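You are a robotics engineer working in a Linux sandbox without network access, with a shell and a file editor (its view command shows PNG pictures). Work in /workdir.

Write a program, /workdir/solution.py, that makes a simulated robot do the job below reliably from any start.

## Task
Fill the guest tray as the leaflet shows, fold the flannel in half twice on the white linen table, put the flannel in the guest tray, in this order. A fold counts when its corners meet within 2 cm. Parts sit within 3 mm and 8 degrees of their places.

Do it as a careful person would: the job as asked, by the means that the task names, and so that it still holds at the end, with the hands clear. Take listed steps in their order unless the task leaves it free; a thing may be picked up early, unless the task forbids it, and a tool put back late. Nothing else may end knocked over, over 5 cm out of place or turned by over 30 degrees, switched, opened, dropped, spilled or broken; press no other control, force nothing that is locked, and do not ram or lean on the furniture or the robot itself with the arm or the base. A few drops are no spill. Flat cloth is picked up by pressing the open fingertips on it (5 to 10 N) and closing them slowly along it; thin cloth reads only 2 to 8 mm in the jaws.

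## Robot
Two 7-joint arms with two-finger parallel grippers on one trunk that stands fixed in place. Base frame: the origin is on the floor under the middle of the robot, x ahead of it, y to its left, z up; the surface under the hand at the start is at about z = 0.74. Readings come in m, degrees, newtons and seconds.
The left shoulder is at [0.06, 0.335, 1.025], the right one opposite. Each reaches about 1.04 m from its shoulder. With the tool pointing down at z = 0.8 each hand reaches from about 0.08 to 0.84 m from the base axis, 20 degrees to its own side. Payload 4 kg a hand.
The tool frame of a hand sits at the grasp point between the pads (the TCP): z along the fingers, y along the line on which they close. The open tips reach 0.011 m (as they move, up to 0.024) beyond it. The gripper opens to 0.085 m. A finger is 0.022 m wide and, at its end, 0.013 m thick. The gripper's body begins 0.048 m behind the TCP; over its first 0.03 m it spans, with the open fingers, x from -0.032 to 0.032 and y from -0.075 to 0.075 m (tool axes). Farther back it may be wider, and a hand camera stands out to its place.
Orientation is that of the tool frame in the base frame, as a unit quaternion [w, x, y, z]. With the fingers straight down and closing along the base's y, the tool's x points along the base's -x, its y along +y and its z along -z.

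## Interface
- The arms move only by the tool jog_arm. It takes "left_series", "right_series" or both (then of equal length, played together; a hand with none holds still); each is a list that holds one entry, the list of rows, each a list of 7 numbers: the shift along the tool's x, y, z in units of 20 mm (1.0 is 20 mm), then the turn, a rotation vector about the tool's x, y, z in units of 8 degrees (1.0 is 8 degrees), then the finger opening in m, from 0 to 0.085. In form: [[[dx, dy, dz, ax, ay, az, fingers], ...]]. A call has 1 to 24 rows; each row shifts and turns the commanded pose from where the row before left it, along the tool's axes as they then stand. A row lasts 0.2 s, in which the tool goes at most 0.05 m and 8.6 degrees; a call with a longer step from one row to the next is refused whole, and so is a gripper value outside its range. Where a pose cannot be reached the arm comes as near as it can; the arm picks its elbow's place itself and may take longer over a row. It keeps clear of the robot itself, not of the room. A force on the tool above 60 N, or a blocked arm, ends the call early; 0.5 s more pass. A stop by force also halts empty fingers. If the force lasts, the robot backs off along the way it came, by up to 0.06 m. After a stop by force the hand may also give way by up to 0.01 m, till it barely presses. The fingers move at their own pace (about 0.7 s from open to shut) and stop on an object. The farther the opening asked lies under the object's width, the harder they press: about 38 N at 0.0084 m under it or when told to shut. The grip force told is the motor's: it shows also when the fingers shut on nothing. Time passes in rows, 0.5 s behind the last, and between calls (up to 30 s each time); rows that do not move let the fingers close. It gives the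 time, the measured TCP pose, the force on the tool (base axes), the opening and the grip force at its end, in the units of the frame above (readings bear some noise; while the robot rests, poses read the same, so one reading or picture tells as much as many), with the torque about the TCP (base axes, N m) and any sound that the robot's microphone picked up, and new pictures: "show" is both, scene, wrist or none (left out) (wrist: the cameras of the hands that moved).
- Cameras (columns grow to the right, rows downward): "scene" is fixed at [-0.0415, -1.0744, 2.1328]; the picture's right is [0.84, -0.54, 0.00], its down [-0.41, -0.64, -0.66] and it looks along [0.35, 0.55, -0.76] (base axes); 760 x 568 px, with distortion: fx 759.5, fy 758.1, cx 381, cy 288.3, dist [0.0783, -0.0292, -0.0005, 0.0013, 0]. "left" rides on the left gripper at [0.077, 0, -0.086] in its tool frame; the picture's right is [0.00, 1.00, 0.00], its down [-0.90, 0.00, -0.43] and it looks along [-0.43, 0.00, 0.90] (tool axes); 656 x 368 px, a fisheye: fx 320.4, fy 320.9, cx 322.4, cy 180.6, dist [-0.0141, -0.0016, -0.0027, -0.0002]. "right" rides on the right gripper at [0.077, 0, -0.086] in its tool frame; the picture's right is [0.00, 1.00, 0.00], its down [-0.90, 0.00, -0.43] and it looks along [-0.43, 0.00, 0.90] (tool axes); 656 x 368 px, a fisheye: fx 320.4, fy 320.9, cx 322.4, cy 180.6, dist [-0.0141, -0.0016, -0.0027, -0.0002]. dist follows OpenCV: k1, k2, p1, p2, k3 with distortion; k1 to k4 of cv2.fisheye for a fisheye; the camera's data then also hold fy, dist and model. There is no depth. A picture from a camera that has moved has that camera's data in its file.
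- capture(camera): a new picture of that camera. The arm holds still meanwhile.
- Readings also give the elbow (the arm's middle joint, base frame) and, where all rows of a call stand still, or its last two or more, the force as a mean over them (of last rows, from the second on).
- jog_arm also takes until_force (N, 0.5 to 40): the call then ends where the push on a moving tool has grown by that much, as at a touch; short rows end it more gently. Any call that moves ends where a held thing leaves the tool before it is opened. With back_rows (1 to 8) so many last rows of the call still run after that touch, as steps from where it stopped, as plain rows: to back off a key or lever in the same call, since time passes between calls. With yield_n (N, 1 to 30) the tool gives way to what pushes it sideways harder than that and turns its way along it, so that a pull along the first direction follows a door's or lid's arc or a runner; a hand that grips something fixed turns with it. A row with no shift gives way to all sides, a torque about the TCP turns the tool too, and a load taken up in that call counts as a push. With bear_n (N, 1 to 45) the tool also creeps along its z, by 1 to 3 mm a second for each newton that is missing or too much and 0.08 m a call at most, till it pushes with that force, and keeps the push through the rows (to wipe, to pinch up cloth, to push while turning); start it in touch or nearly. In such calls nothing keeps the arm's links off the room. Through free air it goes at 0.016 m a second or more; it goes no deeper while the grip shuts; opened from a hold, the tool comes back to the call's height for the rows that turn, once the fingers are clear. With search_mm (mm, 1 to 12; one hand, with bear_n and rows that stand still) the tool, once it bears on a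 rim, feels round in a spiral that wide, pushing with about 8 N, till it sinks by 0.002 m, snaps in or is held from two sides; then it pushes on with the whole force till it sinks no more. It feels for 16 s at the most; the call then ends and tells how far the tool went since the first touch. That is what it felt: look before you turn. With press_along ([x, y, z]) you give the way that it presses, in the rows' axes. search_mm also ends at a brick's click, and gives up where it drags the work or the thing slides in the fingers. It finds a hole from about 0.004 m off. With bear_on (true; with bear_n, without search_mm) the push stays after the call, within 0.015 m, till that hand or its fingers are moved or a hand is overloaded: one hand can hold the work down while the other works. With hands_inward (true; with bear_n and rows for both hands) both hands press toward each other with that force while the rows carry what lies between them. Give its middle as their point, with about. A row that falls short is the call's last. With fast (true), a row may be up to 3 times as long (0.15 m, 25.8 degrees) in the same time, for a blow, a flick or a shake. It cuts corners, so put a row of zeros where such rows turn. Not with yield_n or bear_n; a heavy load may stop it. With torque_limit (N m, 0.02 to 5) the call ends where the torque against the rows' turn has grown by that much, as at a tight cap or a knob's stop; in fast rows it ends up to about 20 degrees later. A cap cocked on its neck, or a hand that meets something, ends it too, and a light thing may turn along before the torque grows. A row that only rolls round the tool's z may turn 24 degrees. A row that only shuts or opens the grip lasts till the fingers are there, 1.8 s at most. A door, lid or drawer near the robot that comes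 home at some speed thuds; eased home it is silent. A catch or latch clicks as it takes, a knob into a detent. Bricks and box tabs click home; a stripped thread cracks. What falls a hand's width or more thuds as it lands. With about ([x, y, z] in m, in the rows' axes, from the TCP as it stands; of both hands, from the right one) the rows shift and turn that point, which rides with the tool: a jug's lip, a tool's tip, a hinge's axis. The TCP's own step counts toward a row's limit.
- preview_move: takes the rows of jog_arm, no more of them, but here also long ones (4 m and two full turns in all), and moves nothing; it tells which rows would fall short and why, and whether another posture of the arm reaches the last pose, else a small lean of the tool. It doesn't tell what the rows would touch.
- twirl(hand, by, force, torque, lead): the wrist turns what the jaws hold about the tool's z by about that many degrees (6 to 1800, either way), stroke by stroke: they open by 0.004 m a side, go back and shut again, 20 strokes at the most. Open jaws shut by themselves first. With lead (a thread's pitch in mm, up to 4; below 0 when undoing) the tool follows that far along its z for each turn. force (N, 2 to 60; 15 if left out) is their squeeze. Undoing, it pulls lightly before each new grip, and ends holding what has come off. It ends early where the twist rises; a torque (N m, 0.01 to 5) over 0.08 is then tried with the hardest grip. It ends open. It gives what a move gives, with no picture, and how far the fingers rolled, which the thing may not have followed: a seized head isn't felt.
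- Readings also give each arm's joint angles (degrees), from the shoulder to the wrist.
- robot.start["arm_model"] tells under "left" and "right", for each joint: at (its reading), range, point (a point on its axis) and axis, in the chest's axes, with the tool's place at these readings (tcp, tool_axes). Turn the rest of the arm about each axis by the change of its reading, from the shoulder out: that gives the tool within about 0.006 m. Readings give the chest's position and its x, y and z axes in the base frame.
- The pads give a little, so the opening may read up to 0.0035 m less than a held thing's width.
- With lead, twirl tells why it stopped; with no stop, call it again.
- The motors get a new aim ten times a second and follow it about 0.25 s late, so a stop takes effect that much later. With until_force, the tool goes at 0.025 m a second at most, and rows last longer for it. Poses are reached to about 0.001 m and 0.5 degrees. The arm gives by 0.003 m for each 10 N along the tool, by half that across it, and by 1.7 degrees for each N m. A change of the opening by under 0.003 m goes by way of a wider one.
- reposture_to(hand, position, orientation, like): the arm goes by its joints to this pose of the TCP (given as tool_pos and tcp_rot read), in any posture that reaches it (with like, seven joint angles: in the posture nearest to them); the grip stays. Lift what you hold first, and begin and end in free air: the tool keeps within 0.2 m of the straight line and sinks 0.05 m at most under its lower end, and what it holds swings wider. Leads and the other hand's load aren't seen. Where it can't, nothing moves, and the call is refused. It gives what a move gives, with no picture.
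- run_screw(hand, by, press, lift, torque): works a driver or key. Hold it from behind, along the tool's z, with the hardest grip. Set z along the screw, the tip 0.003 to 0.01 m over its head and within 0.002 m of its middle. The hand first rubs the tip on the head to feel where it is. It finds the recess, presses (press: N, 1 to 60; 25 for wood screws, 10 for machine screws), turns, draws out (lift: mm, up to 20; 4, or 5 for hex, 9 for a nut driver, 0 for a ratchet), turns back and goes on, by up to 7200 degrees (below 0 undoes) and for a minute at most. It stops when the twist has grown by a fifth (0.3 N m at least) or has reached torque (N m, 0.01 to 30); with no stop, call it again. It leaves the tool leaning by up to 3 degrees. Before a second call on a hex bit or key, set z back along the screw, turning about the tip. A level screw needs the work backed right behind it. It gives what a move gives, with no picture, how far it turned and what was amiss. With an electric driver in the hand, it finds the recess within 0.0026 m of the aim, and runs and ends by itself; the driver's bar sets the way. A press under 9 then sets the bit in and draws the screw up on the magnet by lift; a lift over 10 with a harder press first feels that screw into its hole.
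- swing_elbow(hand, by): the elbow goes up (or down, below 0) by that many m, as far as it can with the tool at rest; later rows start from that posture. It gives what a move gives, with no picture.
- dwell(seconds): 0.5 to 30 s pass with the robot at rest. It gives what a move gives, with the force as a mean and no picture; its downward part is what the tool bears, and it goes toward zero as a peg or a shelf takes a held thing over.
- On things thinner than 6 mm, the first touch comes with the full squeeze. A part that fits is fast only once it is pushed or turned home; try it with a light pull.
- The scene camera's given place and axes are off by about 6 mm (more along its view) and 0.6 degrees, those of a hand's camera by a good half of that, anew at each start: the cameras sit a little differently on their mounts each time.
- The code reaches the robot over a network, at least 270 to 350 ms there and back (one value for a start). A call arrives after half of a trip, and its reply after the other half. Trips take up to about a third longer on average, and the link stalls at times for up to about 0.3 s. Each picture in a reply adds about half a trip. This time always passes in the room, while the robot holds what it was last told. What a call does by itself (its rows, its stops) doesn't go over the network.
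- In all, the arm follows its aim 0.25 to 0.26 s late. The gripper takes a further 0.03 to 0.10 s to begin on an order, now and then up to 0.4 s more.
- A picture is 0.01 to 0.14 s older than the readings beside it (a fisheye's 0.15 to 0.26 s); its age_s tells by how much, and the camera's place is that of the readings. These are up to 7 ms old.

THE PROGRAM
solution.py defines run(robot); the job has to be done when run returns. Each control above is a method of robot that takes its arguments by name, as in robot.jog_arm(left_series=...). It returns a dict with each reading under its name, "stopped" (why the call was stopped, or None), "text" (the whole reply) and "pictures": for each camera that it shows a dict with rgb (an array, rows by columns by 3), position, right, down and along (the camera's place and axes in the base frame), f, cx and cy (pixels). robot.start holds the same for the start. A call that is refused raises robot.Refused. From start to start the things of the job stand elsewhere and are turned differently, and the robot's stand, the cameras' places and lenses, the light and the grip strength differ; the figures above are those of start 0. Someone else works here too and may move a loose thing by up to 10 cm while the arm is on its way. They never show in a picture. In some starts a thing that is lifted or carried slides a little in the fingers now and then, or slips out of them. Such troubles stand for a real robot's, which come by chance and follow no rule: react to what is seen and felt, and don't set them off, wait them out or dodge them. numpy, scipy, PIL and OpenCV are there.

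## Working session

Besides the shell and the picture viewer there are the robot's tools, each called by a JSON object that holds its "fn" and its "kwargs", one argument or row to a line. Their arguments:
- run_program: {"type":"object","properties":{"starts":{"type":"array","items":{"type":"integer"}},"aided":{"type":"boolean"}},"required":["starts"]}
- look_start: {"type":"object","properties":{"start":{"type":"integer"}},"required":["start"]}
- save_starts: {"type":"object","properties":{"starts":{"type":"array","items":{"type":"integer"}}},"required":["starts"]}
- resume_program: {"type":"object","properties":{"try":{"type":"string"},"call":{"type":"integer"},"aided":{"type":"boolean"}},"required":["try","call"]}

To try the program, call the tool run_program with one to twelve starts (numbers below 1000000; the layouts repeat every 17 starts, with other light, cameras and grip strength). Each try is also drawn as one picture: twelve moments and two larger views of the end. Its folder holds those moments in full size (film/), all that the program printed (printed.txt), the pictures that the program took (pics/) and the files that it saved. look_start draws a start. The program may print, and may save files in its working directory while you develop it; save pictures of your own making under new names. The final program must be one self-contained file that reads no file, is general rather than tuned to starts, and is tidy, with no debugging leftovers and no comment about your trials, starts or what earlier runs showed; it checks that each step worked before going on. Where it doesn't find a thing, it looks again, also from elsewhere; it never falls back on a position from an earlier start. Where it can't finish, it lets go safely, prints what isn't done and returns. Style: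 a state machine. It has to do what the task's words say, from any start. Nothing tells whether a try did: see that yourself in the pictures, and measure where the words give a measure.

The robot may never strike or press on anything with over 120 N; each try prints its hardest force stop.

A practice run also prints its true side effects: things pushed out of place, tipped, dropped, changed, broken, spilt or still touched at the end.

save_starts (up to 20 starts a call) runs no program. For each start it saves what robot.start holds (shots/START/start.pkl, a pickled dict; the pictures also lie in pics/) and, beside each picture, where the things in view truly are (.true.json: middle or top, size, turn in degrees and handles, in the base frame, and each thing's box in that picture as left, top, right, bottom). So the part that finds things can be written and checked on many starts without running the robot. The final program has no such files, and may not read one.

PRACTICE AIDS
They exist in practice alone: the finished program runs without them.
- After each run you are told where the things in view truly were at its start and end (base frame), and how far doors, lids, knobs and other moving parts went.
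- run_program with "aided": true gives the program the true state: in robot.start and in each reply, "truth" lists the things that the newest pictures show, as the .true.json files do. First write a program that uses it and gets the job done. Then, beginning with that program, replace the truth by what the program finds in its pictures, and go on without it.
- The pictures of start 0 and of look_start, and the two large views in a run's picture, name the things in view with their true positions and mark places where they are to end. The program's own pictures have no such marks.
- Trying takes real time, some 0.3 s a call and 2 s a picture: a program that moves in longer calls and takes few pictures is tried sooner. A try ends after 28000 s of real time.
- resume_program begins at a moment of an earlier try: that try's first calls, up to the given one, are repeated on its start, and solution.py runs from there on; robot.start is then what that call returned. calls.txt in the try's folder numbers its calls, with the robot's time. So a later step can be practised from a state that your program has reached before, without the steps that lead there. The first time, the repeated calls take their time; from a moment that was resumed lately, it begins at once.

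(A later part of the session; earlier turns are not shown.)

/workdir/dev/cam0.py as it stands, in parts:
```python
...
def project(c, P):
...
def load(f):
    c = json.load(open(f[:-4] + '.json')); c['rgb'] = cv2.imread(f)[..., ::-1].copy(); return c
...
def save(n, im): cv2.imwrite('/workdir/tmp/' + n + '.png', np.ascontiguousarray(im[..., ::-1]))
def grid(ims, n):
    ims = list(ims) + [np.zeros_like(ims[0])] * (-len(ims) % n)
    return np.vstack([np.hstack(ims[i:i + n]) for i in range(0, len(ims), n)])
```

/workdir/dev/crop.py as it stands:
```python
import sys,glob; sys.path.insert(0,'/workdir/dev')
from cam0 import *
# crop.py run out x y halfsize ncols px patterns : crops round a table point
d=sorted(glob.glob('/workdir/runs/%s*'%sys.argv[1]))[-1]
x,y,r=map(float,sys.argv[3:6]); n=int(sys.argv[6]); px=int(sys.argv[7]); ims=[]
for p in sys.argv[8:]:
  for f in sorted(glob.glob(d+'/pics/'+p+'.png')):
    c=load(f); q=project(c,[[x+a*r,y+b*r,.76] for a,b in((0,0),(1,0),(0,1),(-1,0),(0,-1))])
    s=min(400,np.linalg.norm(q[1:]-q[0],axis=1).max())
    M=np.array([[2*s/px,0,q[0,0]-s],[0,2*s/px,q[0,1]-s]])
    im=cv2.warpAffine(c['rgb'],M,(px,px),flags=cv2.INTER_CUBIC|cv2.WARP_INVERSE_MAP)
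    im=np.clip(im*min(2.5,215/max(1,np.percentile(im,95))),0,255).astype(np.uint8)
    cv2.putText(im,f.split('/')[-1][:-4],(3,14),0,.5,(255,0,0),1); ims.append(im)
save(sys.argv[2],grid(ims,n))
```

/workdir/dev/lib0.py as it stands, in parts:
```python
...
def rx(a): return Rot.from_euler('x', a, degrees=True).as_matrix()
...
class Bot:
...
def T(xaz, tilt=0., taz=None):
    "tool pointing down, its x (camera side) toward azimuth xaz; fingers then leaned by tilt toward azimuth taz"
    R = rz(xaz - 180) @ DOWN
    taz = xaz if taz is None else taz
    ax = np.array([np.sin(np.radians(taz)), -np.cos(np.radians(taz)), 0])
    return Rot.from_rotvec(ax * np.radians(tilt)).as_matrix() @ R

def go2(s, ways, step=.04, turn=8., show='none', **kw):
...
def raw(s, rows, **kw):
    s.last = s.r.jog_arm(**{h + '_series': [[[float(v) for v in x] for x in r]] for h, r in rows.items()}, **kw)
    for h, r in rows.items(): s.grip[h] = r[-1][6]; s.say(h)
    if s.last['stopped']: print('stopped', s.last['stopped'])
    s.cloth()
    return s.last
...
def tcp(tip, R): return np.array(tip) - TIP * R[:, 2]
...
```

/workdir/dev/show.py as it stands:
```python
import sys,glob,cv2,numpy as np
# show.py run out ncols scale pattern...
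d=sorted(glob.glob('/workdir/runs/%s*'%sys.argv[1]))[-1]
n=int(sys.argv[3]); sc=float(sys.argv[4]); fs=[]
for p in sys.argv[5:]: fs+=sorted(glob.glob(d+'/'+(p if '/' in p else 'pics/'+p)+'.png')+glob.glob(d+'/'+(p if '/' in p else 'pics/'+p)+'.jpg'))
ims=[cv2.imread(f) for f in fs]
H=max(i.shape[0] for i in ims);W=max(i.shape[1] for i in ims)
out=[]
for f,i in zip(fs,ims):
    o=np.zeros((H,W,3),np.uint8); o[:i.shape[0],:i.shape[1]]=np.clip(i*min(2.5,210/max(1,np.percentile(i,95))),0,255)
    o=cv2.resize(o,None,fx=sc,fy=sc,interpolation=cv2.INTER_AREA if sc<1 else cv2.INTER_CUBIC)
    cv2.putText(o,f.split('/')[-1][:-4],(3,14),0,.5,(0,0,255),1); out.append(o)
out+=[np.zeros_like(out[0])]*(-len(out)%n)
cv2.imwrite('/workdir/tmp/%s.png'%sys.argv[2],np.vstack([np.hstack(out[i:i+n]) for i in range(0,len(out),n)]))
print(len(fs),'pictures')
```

```bash
cd /workdir && cat dev/lib0.py - > solution.py <<'EOF'

def run(robot):
    b = Bot(robot)
    R = T(0, 0)
    M = np.array([.608, .311])
    op = .06
    def at(u, z, pitch=0, g=None):
        r = rx(-pitch) @ R
        return (tcp([M[0], M[1] + u, .742 + z], r), r) + (() if g is None else (g,))
    def path(*ws, **kw): return b.go2({'left': [at(*w) for w in ws]}, **kw)
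    path((0, .08, 0, op), (0, .02))
    path((0, -.01), until_force=2.5, step=.01)
    n = 14
    b.raw({'left': [[0] * 6 + [op]] * 3 + [[0] * 6 + [g] for g in np.linspace(op, 0, n + 1)[1:]] + [[0] * 7] * 3}, bear_n=9, show='both')
    path((0, .05), (0, .13), step=.02, show='both')
    path((0.03, .11), (.07, .09, -10), step=.02, show='both')
    path((0.10, .06, -20), (.125, .02, -30), step=.02, show='both')
    path((0.13, .012, -30), step=.01, show='wrist')
    path((.135, .015, -30, .04), (.15, .02, -30, .07), (.17, .025, -30, .085), (.17, .08, -30, .085), step=.01, show='both')
    b.go2({'left': [([.63, .38, .90], T(0, 20), .085)]}, show='both')
EOF
```

```text
(no output)
```

{"fn": "resume_program", "kwargs": {
  "try": "009_start14",
  "call": 38,
  "aided": true
}}

```text
start 14: the program ran to its end; ended at 119 s after 9 calls; force stops 0; side effects: none; picture: runs/014_start14/film.png
truly, at the start (base frame, m): guest tray middle [0.588, -0.033, 0.754], turned -90.0 degrees; guest soap dish middle [0.39, -0.198, 0.753], turned -8.0 degrees; guest soap middle [0.428, -0.448, 0.751], turned -154.0 degrees; rinsing tumbler middle [0.63, -0.338, 0.783], turned -85.0 degrees; cotton pad jar middle [0.748, -0.402, 0.763], turned 24.0 degrees; jar lid middle [0.48, -0.204, 0.755], turned -6.0 degrees; small shampoo bottle middle [0.627, -0.259, 0.78], turned 81.0 degrees; small conditioner bottle middle [0.528, -0.364, 0.78], turned 97.0 degrees; small lotion bottle middle [0.412, -0.337, 0.78], turned -82.0 degrees; flannel middle [0.63, 0.277, 0.755]; white linen table top [0.685, 0.05, 0.74], turned 90.0 degrees; guest tray top [0.507, -0.034, 0.746], turned -90.0 degrees
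truly, at the end (base frame, m): guest tray middle [0.588, -0.033, 0.754], turned -90.0 degrees; guest soap dish middle [0.39, -0.198, 0.753], turned -8.0 degrees; guest soap middle [0.428, -0.448, 0.751], turned -154.0 degrees; rinsing tumbler middle [0.63, -0.338, 0.783], turned -85.0 degrees; cotton pad jar middle [0.748, -0.402, 0.763], turned 24.0 degrees; jar lid middle [0.48, -0.204, 0.755], turned -6.0 degrees; small shampoo bottle middle [0.627, -0.259, 0.78], turned 81.0 degrees; small conditioner bottle middle [0.528, -0.364, 0.78], turned 97.0 degrees; small lotion bottle middle [0.412, -0.337, 0.78], turned -82.0 degrees; flannel middle [0.603, 0.407, 0.753]; white linen table top [0.685, 0.05, 0.74], turned 90.0 degrees; guest tray top [0.507, -0.034, 0.746], turned -90.0 degrees; guest tray leaflet middle [0.911, 0.155, 0.873], turned -91.0 degrees
t 96.7 left at [0.6068 0.3112 0.7844] err [-1.2  0.2 -1.6] rot 0.3 F [1.0, 0.1, 0.5] gap 0.0597 gf 0 q [  9  49  12  84 -12  49   7]
    cloth [[0.54, 0.443, 0.746], [0.547, 0.175, 0.759], [0.679, 0.185, 0.745], [0.664, 0.441, 0.756]] 0.761
stopped stopped in row 3 (left hand): the force on the tool changed by as much as was asked; the commanded pose now lies on the row's line, as far along as the tool got
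t 98.7 left at [0.6086 0.3114 0.7668] err [ 0.6  0.4 10.8] rot 0.2 F [-0.4, 0.1, 2.8] gap 0.0606 gf 1 q [  8  50  12  84 -12  47   8]
    cloth [[0.54, 0.443, 0.746], [0.548, 0.175, 0.759], [0.679, 0.185, 0.745], [0.664, 0.442, 0.755]] 0.76
t 104.2 left at [0.6097 0.3118 0.7701]  F [-0.4, 0.6, 9.4] gap 0.0127 gf 18 q [  8  50  12  84 -12  47   7]
    cloth [[0.543, 0.424, 0.745], [0.553, 0.193, 0.743], [0.681, 0.205, 0.744], [0.664, 0.422, 0.756]] 0.775
t 106.8 left at [0.6068 0.3115 0.8908] err [-1.2  0.5 -5.2] rot 0.3 F [-0.3, -0.2, 0.0] gap 0.0123 gf 18 q [  9  40  13  79 -10  62   6]
    cloth [[0.557, 0.266, 0.751], [0.673, 0.296, 0.75], [0.676, 0.34, 0.777], [0.559, 0.35, 0.753]] 0.889
t 109.0 left at [0.608  0.3771 0.8556] err [ 0.   0.3 -0. ] rot 0.2 F [-0.5, -0.5, 0.3] gap 0.0123 gf 17 q [11 43 18 81 -2 57  4]
    cloth [[0.538, 0.387, 0.828], [0.552, 0.292, 0.755], [0.678, 0.32, 0.748], [0.675, 0.402, 0.743]] 0.855
t 111.4 left at [0.6084 0.4237 0.7832] err [ 0.4 -0.3  0.4] rot 0.1 F [0.5, -0.3, 2.0] gap 0.0123 gf 17 q [ 22  56  29  84   8  47 -10]
    cloth [[0.543, 0.447, 0.763], [0.539, 0.326, 0.767], [0.667, 0.324, 0.752], [0.664, 0.447, 0.774]] 0.788
t 112.7 left at [0.6087 0.4271 0.7796] err [ 0.7 -1.9  4.8] rot 0.3 F [0.5, -2.6, 10.6] gap 0.0123 gf 17 q [ 22  56  29  85   8  46 -10]
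    cloth [[0.544, 0.451, 0.76], [0.54, 0.328, 0.763], [0.668, 0.327, 0.752], [0.665, 0.45, 0.77]] 0.783
t 116.1 left at [0.607  0.4712 0.8373] err [-1.   2.2 -5.5] rot 0.3 F [0.0, 0.6, -0.7] gap 0.0850 gf 0 q [18 50 30 84 10 50 -4]
    cloth [[0.535, 0.464, 0.761], [0.534, 0.336, 0.758], [0.667, 0.334, 0.751], [0.661, 0.477, 0.744]] 0.77
t 118.3 left at [0.6297 0.3799 0.9005] err [-0.3 -0.1  0.5] rot 0.6 F [0.6, -0.1, 0.5] gap 0.0850 gf 0 q [  0  31   8  97 -11  33  15]
    cloth [[0.535, 0.464, 0.761], [0.534, 0.336, 0.758], [0.667, 0.334, 0.751], [0.661, 0.477, 0.744]] 0.77
```

```bash
cd /workdir && ls runs/014*/pics | grep png | tr '\n' ' '; python3 dev/crop.py 014 .608 .35 .17 4 380 '*scene' '*left'
```

```text
057_left.png 057_right.png 057_scene.png 060_left.png 060_scene.png 061_left.png 061_scene.png 062_left.png 062_scene.png 063_left.png 063_scene.png 064_left.png 065_left.png 065_scene.png 066_left.png 066_scene.png Traceback (most recent call last):
  File "/workdir/dev/crop.py", line 5, in <module>
    x,y,r=map(float,sys.argv[3:6]); n=int(sys.argv[6]); px=int(sys.argv[7]); ims=[]
                                                           ~~~^^^^^^^^^^^^^
ValueError: invalid literal for int() with base 10: '*scene'
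```

```bash
cd /workdir && python3 dev/crop.py 014 a .608 .35 .17 4 380 '06*scene' '06*left'
```

```text
(no output)
```

View /workdir/tmp/a.png

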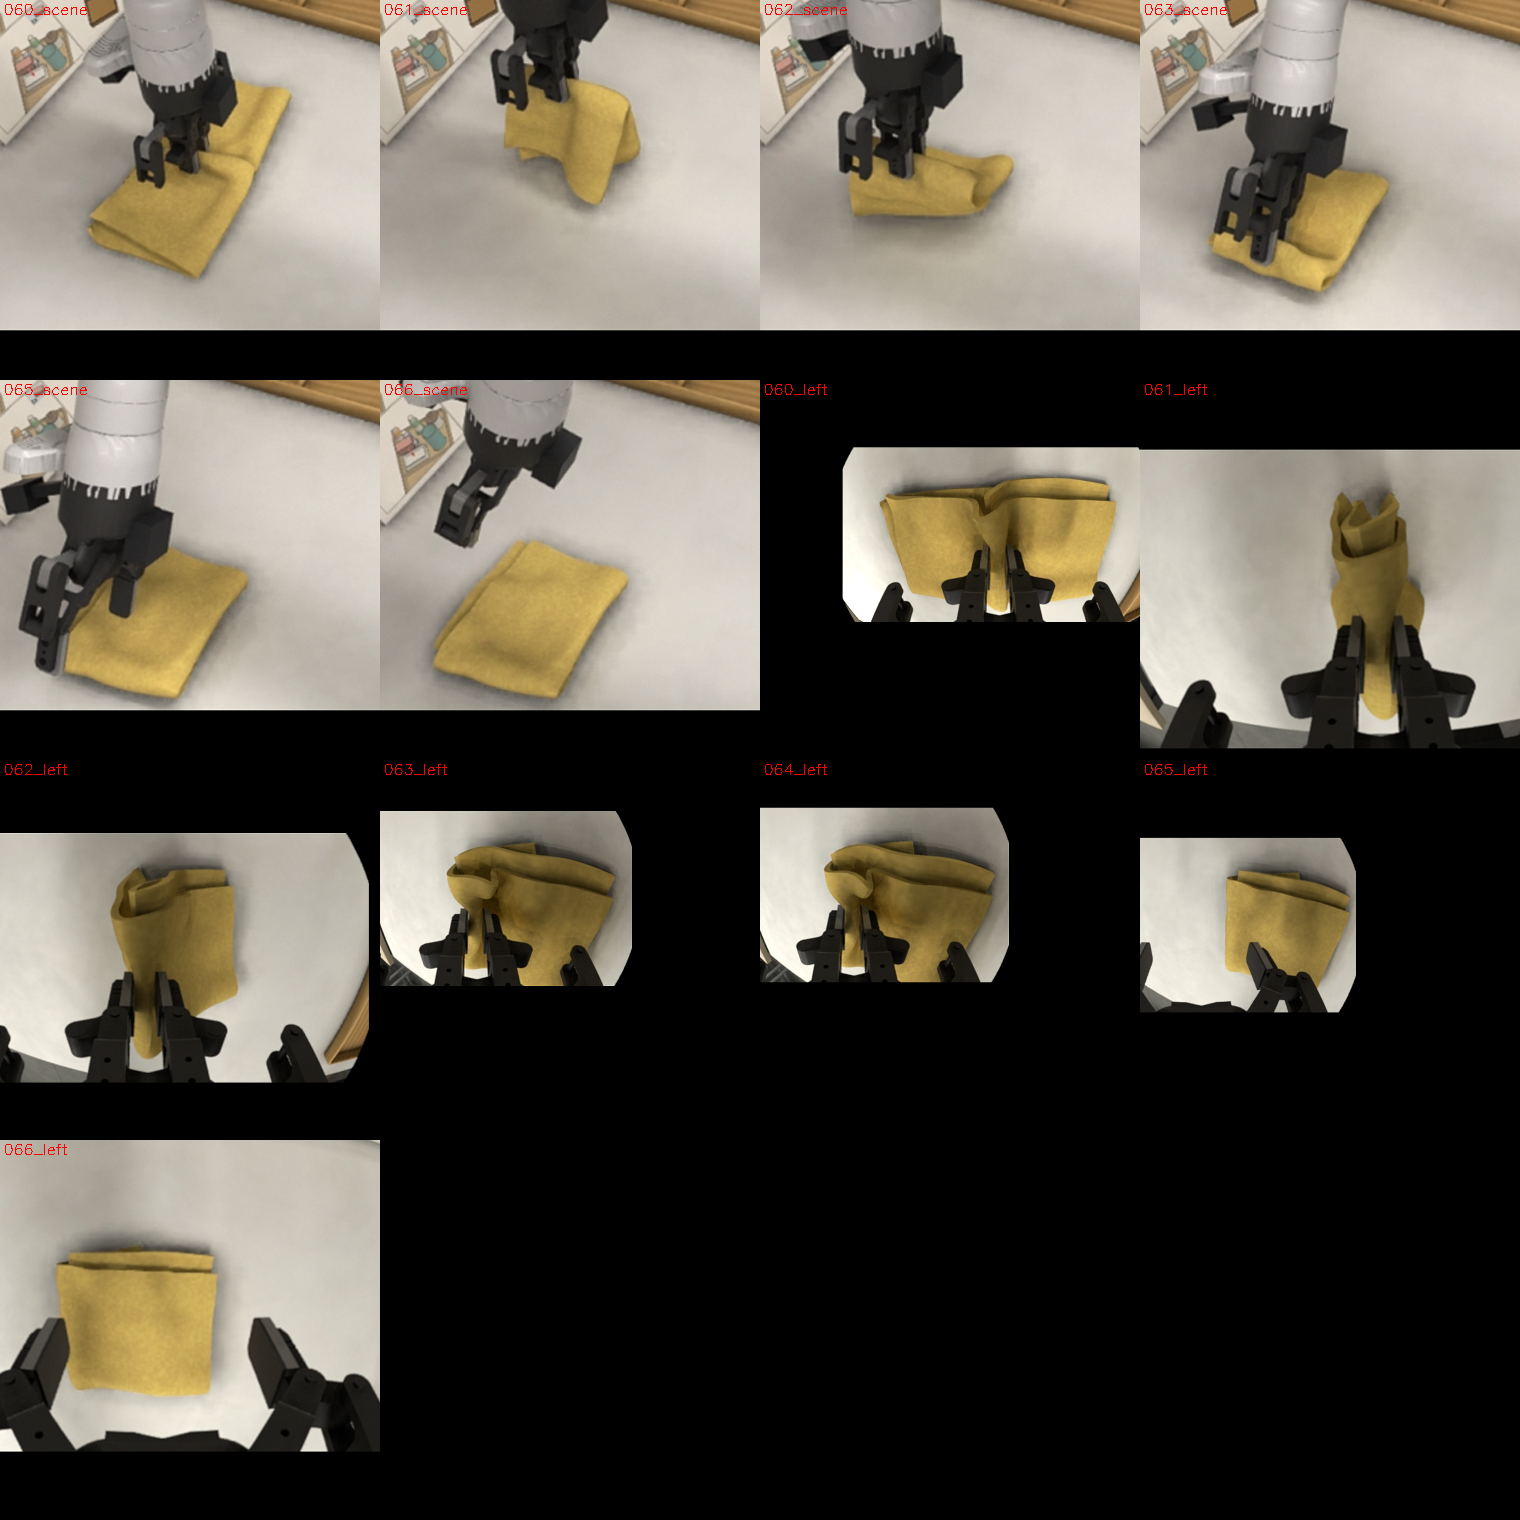

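```bash
cd /workdir && python3 - <<'EOF'
import sys; sys.path.insert(0,'dev')
from cam0 import *
ims=[]
for n in ('061','062','063','065','066'):
    c=load(f'runs/014_start14/pics/{n}_left.png')
    x0,y0={'061':(200,20),'062':(220,20),'063':(240,20),'065':(330,20),'066':(210,60)}[n]
    ims.append(cv2.resize(c['rgb'][y0:y0+220,x0:x0+290],None,fx=2.2,fy=2.2,interpolation=cv2.INTER_CUBIC))
c=load('runs/014_start14/pics/062_scene.png'); p=project(c,[[.6,.36,.78]])[0].astype(int)
ims.append(cv2.resize(c['rgb'][p[1]-55:p[1]+55,p[0]-72:p[0]+73],(638,484),interpolation=cv2.INTER_CUBIC))
save('a',grid(ims,2))
EOF
```

```text
(no output)
```

View /workdir/tmp/a.png

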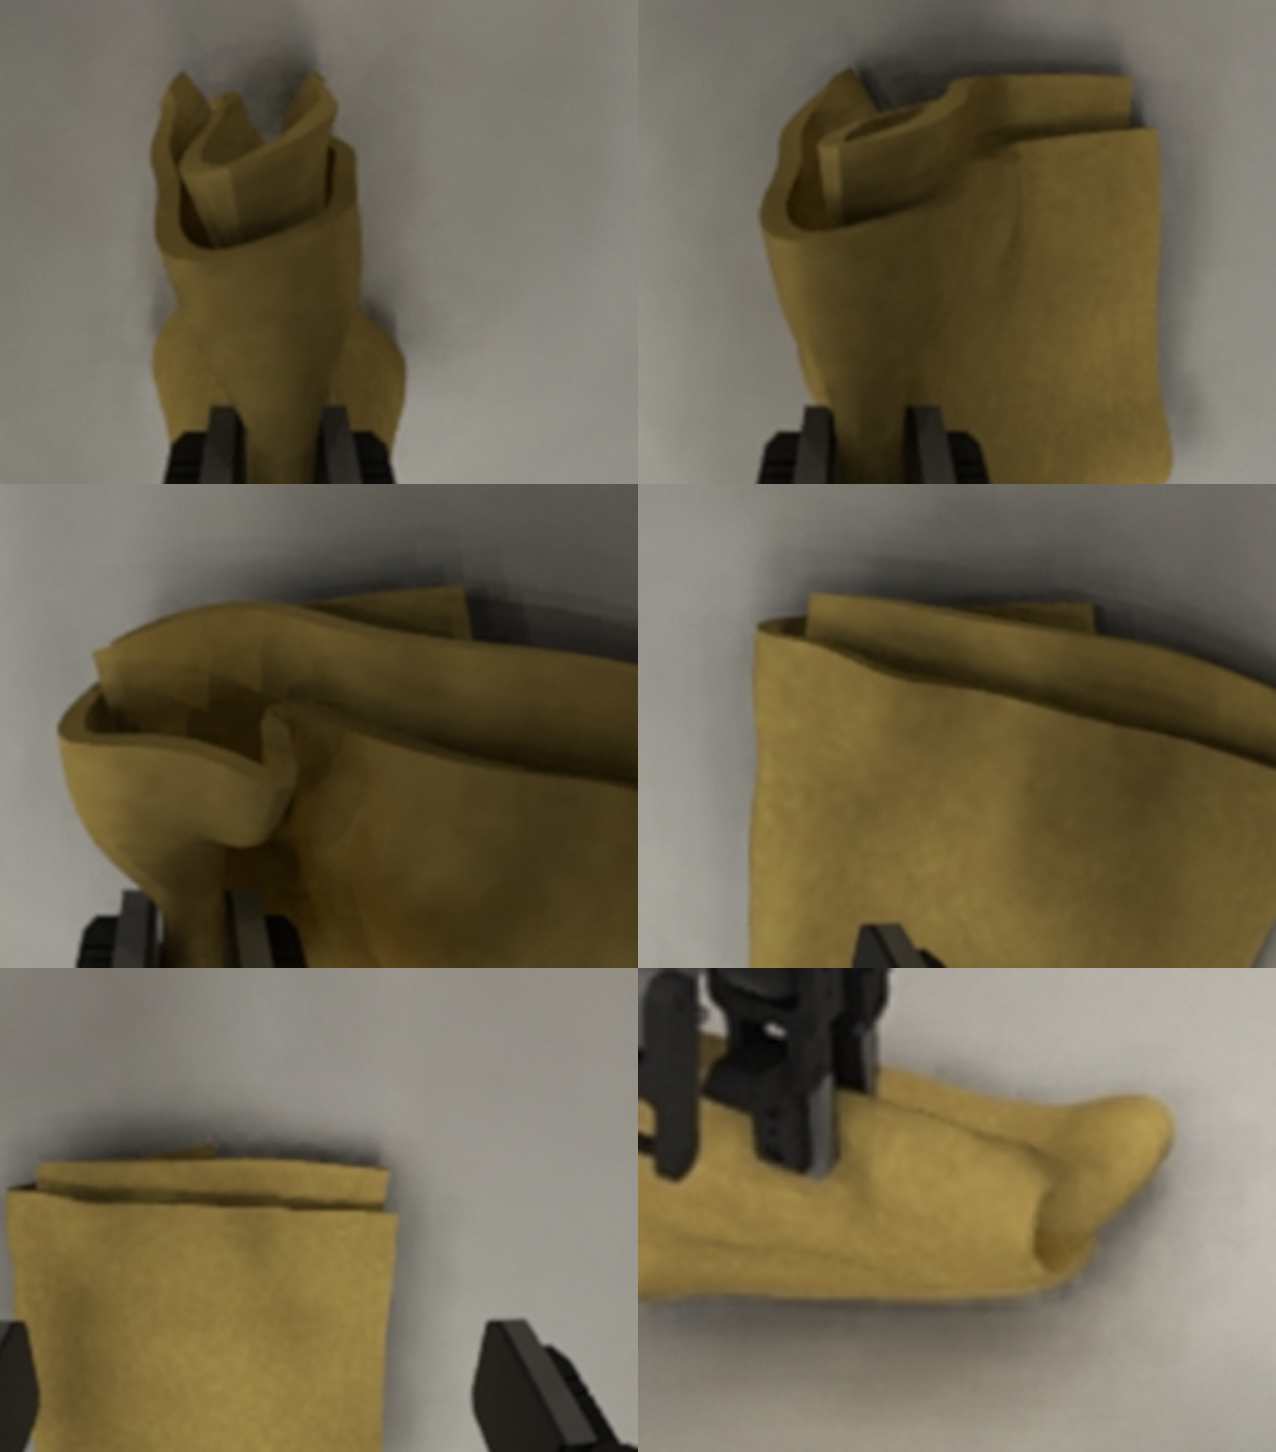

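```bash
cd /workdir && cat dev/lib0.py - > solution.py <<'EOF'

def run(robot):
    b = Bot(robot)
    R = T(0, 0)
    M = np.array([.608, .311])
    op = .06
    def at(u, z, pitch=0, g=None):
        r = rx(-pitch) @ R
        return (tcp([M[0], M[1] + u, .742 + z], r), r) + (() if g is None else (g,))
    def path(*ws, **kw): return b.go2({'left': [at(*w) for w in ws]}, **kw)
    path((0, .08, 0, op), (0, .02))
    path((0, -.01), until_force=2.5, step=.01)
    n = 14
    b.raw({'left': [[0] * 6 + [op]] * 3 + [[0] * 6 + [g] for g in np.linspace(op, 0, n + 1)[1:]] + [[0] * 7] * 3}, bear_n=9)
    path((0, .05), (0, .17), (-.10, .17, 10), step=.03, show='both')
    path((-.04, .125, 25), (.02, .095, 35), step=.02, show='both')
    path((0.08, .055, 35), (.12, .02, 35), step=.02, show='both')
    path((.122, .025, 35, .03), (.16, .03, 35, .035), (.17, .08, 20, .06), step=.01, show='both')
    b.go2({'left': [([.63, .36, .88], T(0, 20), .085)]}, show='both')
    b.go2({'left': [([.66, .24, .82], T(-40, 0), .085)]}, show='wrist')
EOF
```

```text
(no output)
```

{"fn": "resume_program", "kwargs": {
  "try": "009_start14",
  "call": 38,
  "aided": true
}}

```text
start 14: the program ran to its end; ended at 121 s after 9 calls; force stops 0; side effects: none; picture: runs/015_start14/film.png
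truly, at the start (base frame, m): guest tray middle [0.588, -0.033, 0.754], turned -90.0 degrees; guest soap dish middle [0.39, -0.198, 0.753], turned -8.0 degrees; guest soap middle [0.428, -0.448, 0.751], turned -154.0 degrees; rinsing tumbler middle [0.63, -0.338, 0.783], turned -85.0 degrees; cotton pad jar middle [0.748, -0.402, 0.763], turned 24.0 degrees; jar lid middle [0.48, -0.204, 0.755], turned -6.0 degrees; small shampoo bottle middle [0.627, -0.259, 0.78], turned 81.0 degrees; small conditioner bottle middle [0.528, -0.364, 0.78], turned 97.0 degrees; small lotion bottle middle [0.412, -0.337, 0.78], turned -82.0 degrees; flannel middle [0.63, 0.277, 0.755]; white linen table top [0.685, 0.05, 0.74], turned 90.0 degrees; guest tray top [0.507, -0.034, 0.746], turned -90.0 degrees
truly, at the end (base frame, m): guest tray middle [0.588, -0.033, 0.754], turned -90.0 degrees; guest soap dish middle [0.39, -0.198, 0.753], turned -8.0 degrees; guest soap middle [0.428, -0.448, 0.751], turned -154.0 degrees; rinsing tumbler middle [0.63, -0.338, 0.783], turned -85.0 degrees; cotton pad jar middle [0.748, -0.402, 0.763], turned 24.0 degrees; jar lid middle [0.48, -0.204, 0.755], turned -6.0 degrees; small shampoo bottle middle [0.627, -0.259, 0.78], turned 81.0 degrees; small conditioner bottle middle [0.528, -0.364, 0.78], turned 97.0 degrees; small lotion bottle middle [0.412, -0.337, 0.78], turned -82.0 degrees; flannel middle [0.606, 0.394, 0.752]; white linen table top [0.685, 0.05, 0.74], turned 90.0 degrees; guest tray top [0.507, -0.034, 0.746], turned -90.0 degrees; guest tray leaflet middle [0.911, 0.155, 0.873], turned -91.0 degrees
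t 96.7 left at [0.6068 0.3112 0.7844] err [-1.2  0.2 -1.6] rot 0.3 F [1.0, 0.1, 0.5] gap 0.0597 gf 0 q [  9  49  12  84 -12  49   7]
    cloth [[0.54, 0.443, 0.746], [0.547, 0.175, 0.759], [0.679, 0.185, 0.745], [0.664, 0.441, 0.756]] 0.761
stopped stopped in row 3 (left hand): the force on the tool changed by as much as was asked; the commanded pose now lies on the row's line, as far along as the tool got
t 98.7 left at [0.6086 0.3114 0.7668] err [ 0.6  0.4 10.8] rot 0.2 F [-0.4, 0.1, 2.8] gap 0.0606 gf 1 q [  8  50  12  84 -12  47   8]
    cloth [[0.54, 0.443, 0.746], [0.548, 0.175, 0.759], [0.679, 0.185, 0.745], [0.664, 0.442, 0.755]] 0.76
t 104.2 left at [0.6098 0.3119 0.7702]  F [0.1, 0.7, 8.1] gap 0.0127 gf 18 q [  8  50  12  84 -12  46   8]
    cloth [[0.543, 0.424, 0.745], [0.553, 0.193, 0.743], [0.681, 0.205, 0.744], [0.665, 0.422, 0.756]] 0.775
t 107.1 left at [0.608  0.2154 0.9306] err [ 0.   0.2 -5. ] rot 0.3 F [0.2, -0.2, -0.5] gap 0.0123 gf 17 q [ 11  38   8  74 -16  68   2]
    cloth [[0.538, 0.217, 0.9], [0.554, 0.156, 0.797], [0.672, 0.182, 0.791], [0.669, 0.232, 0.828]] 0.926
t 110.3 left at [0.6071 0.3445 0.857 ] err [-0.9 -0.3  0.3] rot 0.3 F [-0.5, 0.2, 0.2] gap 0.0086 gf 26 q [-20  50  -2  75 -34  71  35]
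    cloth [[0.538, 0.342, 0.829], [0.548, 0.248, 0.753], [0.674, 0.269, 0.751], [0.664, 0.348, 0.844]] 0.855
t 112.9 left at [0.6083 0.4456 0.7809] err [ 0.3  0.8 -0.8] rot 0.3 F [-0.7, 0.8, 0.2] gap 0.0086 gf 26 q [-29  62  -1  65 -31  74  43]
    cloth [[0.539, 0.439, 0.768], [0.543, 0.312, 0.751], [0.675, 0.313, 0.75], [0.666, 0.444, 0.77]] 0.783
t 116.3 left at [0.6081 0.4881 0.8454] err [ 0.1 -1.1  0.8] rot 0.4 F [0.9, 0.0, 0.6] gap 0.0608 gf 0 q [-23  52   6  66 -23  73  36]
    cloth [[0.536, 0.45, 0.761], [0.542, 0.32, 0.747], [0.675, 0.322, 0.75], [0.659, 0.469, 0.759]] 0.769
t 118.3 left at [0.6289 0.361  0.881 ] err [-1.1  1.   1. ] rot 0.3 F [0.4, 0.8, 0.3] gap 0.0852 gf 0 q [  6  33  15  99 -20  30  22]
    cloth [[0.536, 0.45, 0.761], [0.542, 0.32, 0.747], [0.675, 0.322, 0.75], [0.659, 0.469, 0.759]] 0.769
t 120.7 left at [0.6586 0.2383 0.8193] err [-1.4 -1.7 -0.7] rot 0.3 F [-0.5, 0.1, 0.4] gap 0.0852 gf 0 q [13 52  8 68 -7 61 36]
    cloth [[0.536, 0.45, 0.761], [0.542, 0.32, 0.747], [0.675, 0.322, 0.75], [0.659, 0.469, 0.759]] 0.769
```

```bash
cd /workdir && ls runs/015*/pics | grep png | tr '\n' ' '; python3 dev/crop.py 015 a .608 .31 .19 3 400 '06*scene'; python3 dev/show.py 015 b 2 1 '06*left'
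```

```text
057_left.png 057_right.png 057_scene.png 062_left.png 062_scene.png 063_left.png 063_scene.png 064_left.png 064_scene.png 065_left.png 065_scene.png 066_left.png 066_scene.png 067_left.png 6 pictures
```

View /workdir/tmp/a.png

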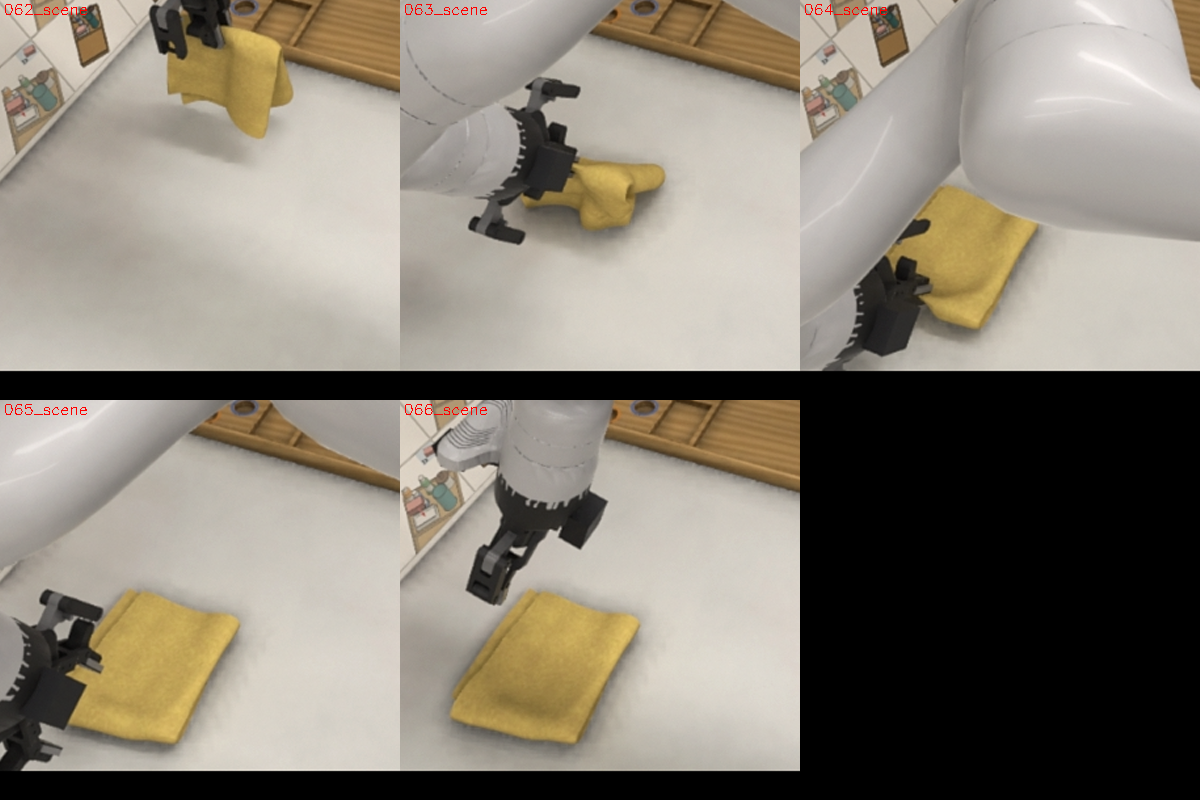

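View /workdir/tmp/b.png

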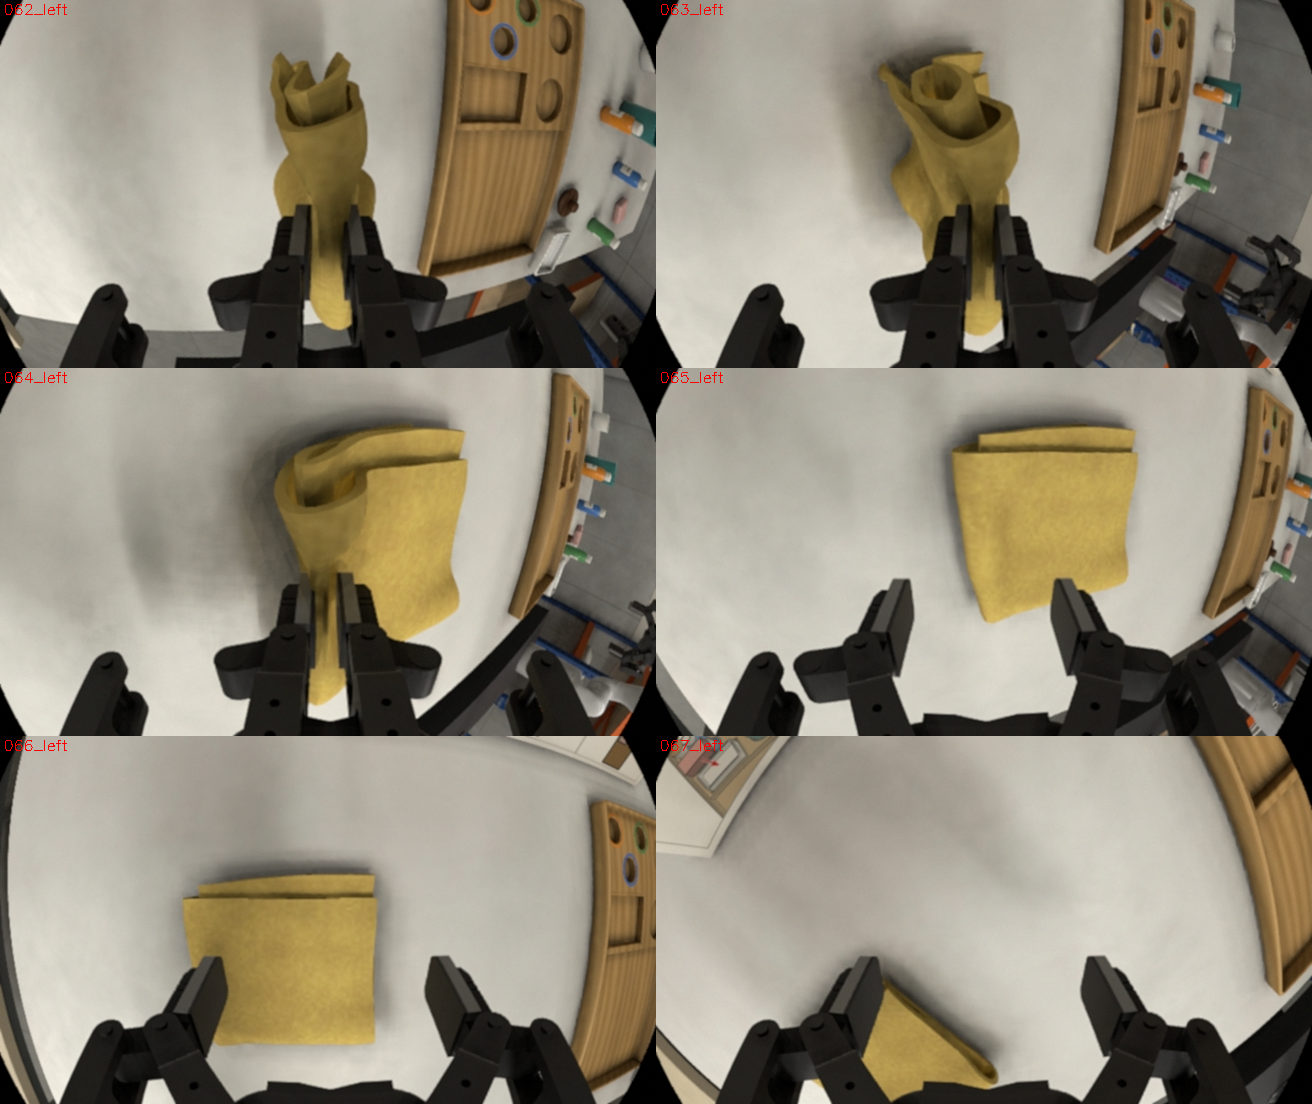

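```bash
cd /workdir && cat dev/lib0.py - > solution.py <<'EOF'

def squeeze(b, op, n, f, **kw):
    b.raw({'left': [[0] * 6 + [op]] * 3 + [[0] * 6 + [g] for g in np.linspace(op, 0, n + 1)[1:]] + [[0] * 7] * 3}, bear_n=f, **kw)
def run(robot):
    b = Bot(robot)
    def go(*ws, **kw): return b.go2({'left': [(tcp([w[0], w[1], .742 + w[2]], w[3]), w[3]) + tuple(w[4:]) for w in ws]}, **kw)
    R = T(0, 0)
    M = np.array([.608, .311])
    op = .06
    go((*M, .08, R, op), (*M, .02, R))
    go((*M, -.01, R), until_force=2.5, step=.01)
    squeeze(b, op, 14, 9)
    R = T(90)
    go((*M, .05, T(0)), (*M, .17, T(0)), (.29, .3, .17, R), (.29, .3, .05, R), step=.03, show='both')
    L = T(90, 30, 180)
    go((.35, .3, .035, L), (.42, .3, .025, L), step=.02, show='both')
    go((.54, .3, .02, L), step=.02, show='both')
    go((.542, .3, .025, L, .03), (.58, .3, .03, L, .035), (.58, .3, .09, T(90, 15, 180), .085), step=.01)
    go((.47, .3, .12, T(90, 20)), show='both')
    C = b.C.mean(0)
    go((.47, .30, .06, T(135, 0)), show='wrist')
    go((.45, .30, .06, T(180, 0)), show='wrist')
    R = T(180)
    M = C[:2] + [.012, 0]
    go((*M, .03, R))
    go((*M, -.01, R), until_force=2.5, step=.01)
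    squeeze(b, .085, 18, 9, show='both')
    go((*M, .04, R), (*M, .11, R), step=.02, show='both')
    G = np.array([.507 + .012, -.034])
    go((*G, .11, R), (*G, .05, R), step=.03, show='both')
    go((*G, .0, R), until_force=2.5, step=.01, show='wrist')
    b.raw({'left': [[0] * 6 + [g] for g in np.linspace(.025, .085, 14)] + [[0] * 6 + [.085]] * 2}, bear_n=4, show='wrist')
    go((*G, .12, R), step=.02, show='both')
EOF
```

```text
(no output)
```

{"fn": "resume_program", "kwargs": {
  "try": "009_start14",
  "call": 38,
  "aided": true
}}

```text
start 14: the program ran to its end; ended at 154 s after 18 calls; force stops 0; side effects: none; picture: runs/016_start14/film.png
truly, at the start (base frame, m): guest tray middle [0.588, -0.033, 0.754], turned -90.0 degrees; guest soap dish middle [0.39, -0.198, 0.753], turned -8.0 degrees; guest soap middle [0.428, -0.448, 0.751], turned -154.0 degrees; rinsing tumbler middle [0.63, -0.338, 0.783], turned -85.0 degrees; cotton pad jar middle [0.748, -0.402, 0.763], turned 24.0 degrees; jar lid middle [0.48, -0.204, 0.755], turned -6.0 degrees; small shampoo bottle middle [0.627, -0.259, 0.78], turned 81.0 degrees; small conditioner bottle middle [0.528, -0.364, 0.78], turned 97.0 degrees; small lotion bottle middle [0.412, -0.337, 0.78], turned -82.0 degrees; flannel middle [0.63, 0.277, 0.755]; white linen table top [0.685, 0.05, 0.74], turned 90.0 degrees; guest tray top [0.507, -0.034, 0.746], turned -90.0 degrees
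truly, at the end (base frame, m): guest tray middle [0.588, -0.033, 0.754], turned -90.0 degrees; guest soap dish middle [0.39, -0.198, 0.753], turned -8.0 degrees; guest soap middle [0.428, -0.448, 0.751], turned -154.0 degrees; rinsing tumbler middle [0.63, -0.338, 0.783], turned -85.0 degrees; cotton pad jar middle [0.748, -0.402, 0.763], turned 24.0 degrees; jar lid middle [0.48, -0.204, 0.755], turned -6.0 degrees; small shampoo bottle middle [0.627, -0.259, 0.78], turned 81.0 degrees; small conditioner bottle middle [0.528, -0.364, 0.78], turned 97.0 degrees; small lotion bottle middle [0.412, -0.337, 0.78], turned -82.0 degrees; flannel middle [0.518, 0.0, 0.767]; white linen table top [0.685, 0.05, 0.74], turned 90.0 degrees; guest tray top [0.507, -0.034, 0.746], turned -90.0 degrees; guest tray leaflet middle [0.911, 0.155, 0.873], turned -91.0 degrees
28, 0.363, 0.748], [0.429, 0.234, 0.764], [0.553, 0.229, 0.756], [0.556, 0.362, 0.758]] 0.769
t 124.9 left at [0.45   0.2999 0.8251] err [ 0.  -0.1 -0.9] rot 0.2 F [-0.2, -0.2, -0.7] gap 0.0850 gf 0 q [  34   35   43  116  -35   42 -150]
    cloth [[0.428, 0.363, 0.748], [0.429, 0.234, 0.764], [0.553, 0.229, 0.756], [0.556, 0.362, 0.758]] 0.769
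t 126.3 left at [0.5034 0.2971 0.7965] err [-0.1  0.1  0.5] rot 0.2 F [-0.2, -0.3, -0.6] gap 0.0850 gf 0 q [  30   43   40  107  -38   45 -150]
    cloth [[0.428, 0.363, 0.748], [0.429, 0.234, 0.764], [0.553, 0.229, 0.756], [0.556, 0.362, 0.758]] 0.769
stopped stopped in row 5 (left hand): the force on the tool changed by as much as was asked; the commanded pose now lies on the row's line, as far along as the tool got
t 128.7 left at [0.5041 0.2963 0.7669] err [ 0.6 -0.7 10.9] rot 0.3 F [-0.9, -0.1, 2.9] gap 0.0854 gf 1 q [  28   45   36  108  -40   40 -148]
    cloth [[0.428, 0.363, 0.747], [0.431, 0.231, 0.752], [0.553, 0.229, 0.757], [0.555, 0.362, 0.758]] 0.769
t 135.0 left at [0.506  0.2968 0.7786]  F [2.2, 0.7, 9.5] gap 0.0197 gf 24 q [  28   44   37  107  -40   42 -149]
    cloth [[0.436, 0.347, 0.748], [0.437, 0.253, 0.763], [0.554, 0.254, 0.757], [0.557, 0.34, 0.753]] 0.791
t 137.3 left at [0.5013 0.2971 0.8712] err [-2.2  0.1 -4.8] rot 0.4 F [0.1, 0.1, -0.4] gap 0.0167 gf 25 q [  34   35   45  103  -30   55 -156]
    cloth [[0.438, 0.342, 0.833], [0.428, 0.264, 0.842], [0.548, 0.259, 0.83], [0.541, 0.345, 0.839]] 0.882
t 140.7 left at [5.170e-01 7.000e-04 8.752e-01] err [-2.  34.7 59.2] rot 0.2 F [0.6, -0.6, -1.3] gap 0.0167 gf 25 q [  69   64   80   77  -62   88 -175]
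    cloth [[0.452, 0.044, 0.837], [0.444, -0.033, 0.845], [0.564, -0.037, 0.834], [0.557, 0.048, 0.843]] 0.886
t 142.4 left at [ 0.5173 -0.0028  0.8646] err [-1.7 31.2 98.6] rot 0.2 F [0.3, 0.0, -0.1] gap 0.0167 gf 25 q [  69   65   80   77  -63   87 -176]
    cloth [[0.453, 0.041, 0.826], [0.444, -0.036, 0.835], [0.564, -0.041, 0.823], [0.557, 0.045, 0.832]] 0.876
t 152.6 left at [ 0.5175 -0.0023  0.8362]  F [-0.2, 0.6, 0.9] gap 0.0754 gf 0 q [  69   66   76   79  -63   83 -175]
    cloth [[0.446, -0.055, 0.762], [0.568, -0.064, 0.754], [0.591, 0.036, 0.756], [0.451, 0.057, 0.75]] 0.794
t 153.8 left at [ 0.5175 -0.0052  0.8414] err [ -1.5  28.8 -44.6] rot 0.3 F [-0.1, 0.2, 0.9] gap 0.0852 gf 0 q [  69   66   78   78  -64   84 -175]
    cloth [[0.446, -0.055, 0.762], [0.568, -0.064, 0.754], [0.591, 0.036, 0.756], [0.451, 0.057, 0.75]] 0.794
```

```bash
cd /workdir && ls runs/016*/pics | grep png | tr '\n' ' '; python3 dev/crop.py 016 a .45 .17 .28 4 400 '0[67]*scene'; python3 dev/show.py 016 b 3 .8 '0[67]*left'
```

```text
057_left.png 057_right.png 057_scene.png 062_left.png 062_scene.png 063_left.png 063_scene.png 064_left.png 064_scene.png 066_left.png 066_scene.png 067_left.png 068_left.png 072_left.png 072_scene.png 073_left.png 073_scene.png 074_left.png 074_scene.png 075_left.png 076_left.png 078_left.png 078_scene.png 12 pictures
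```

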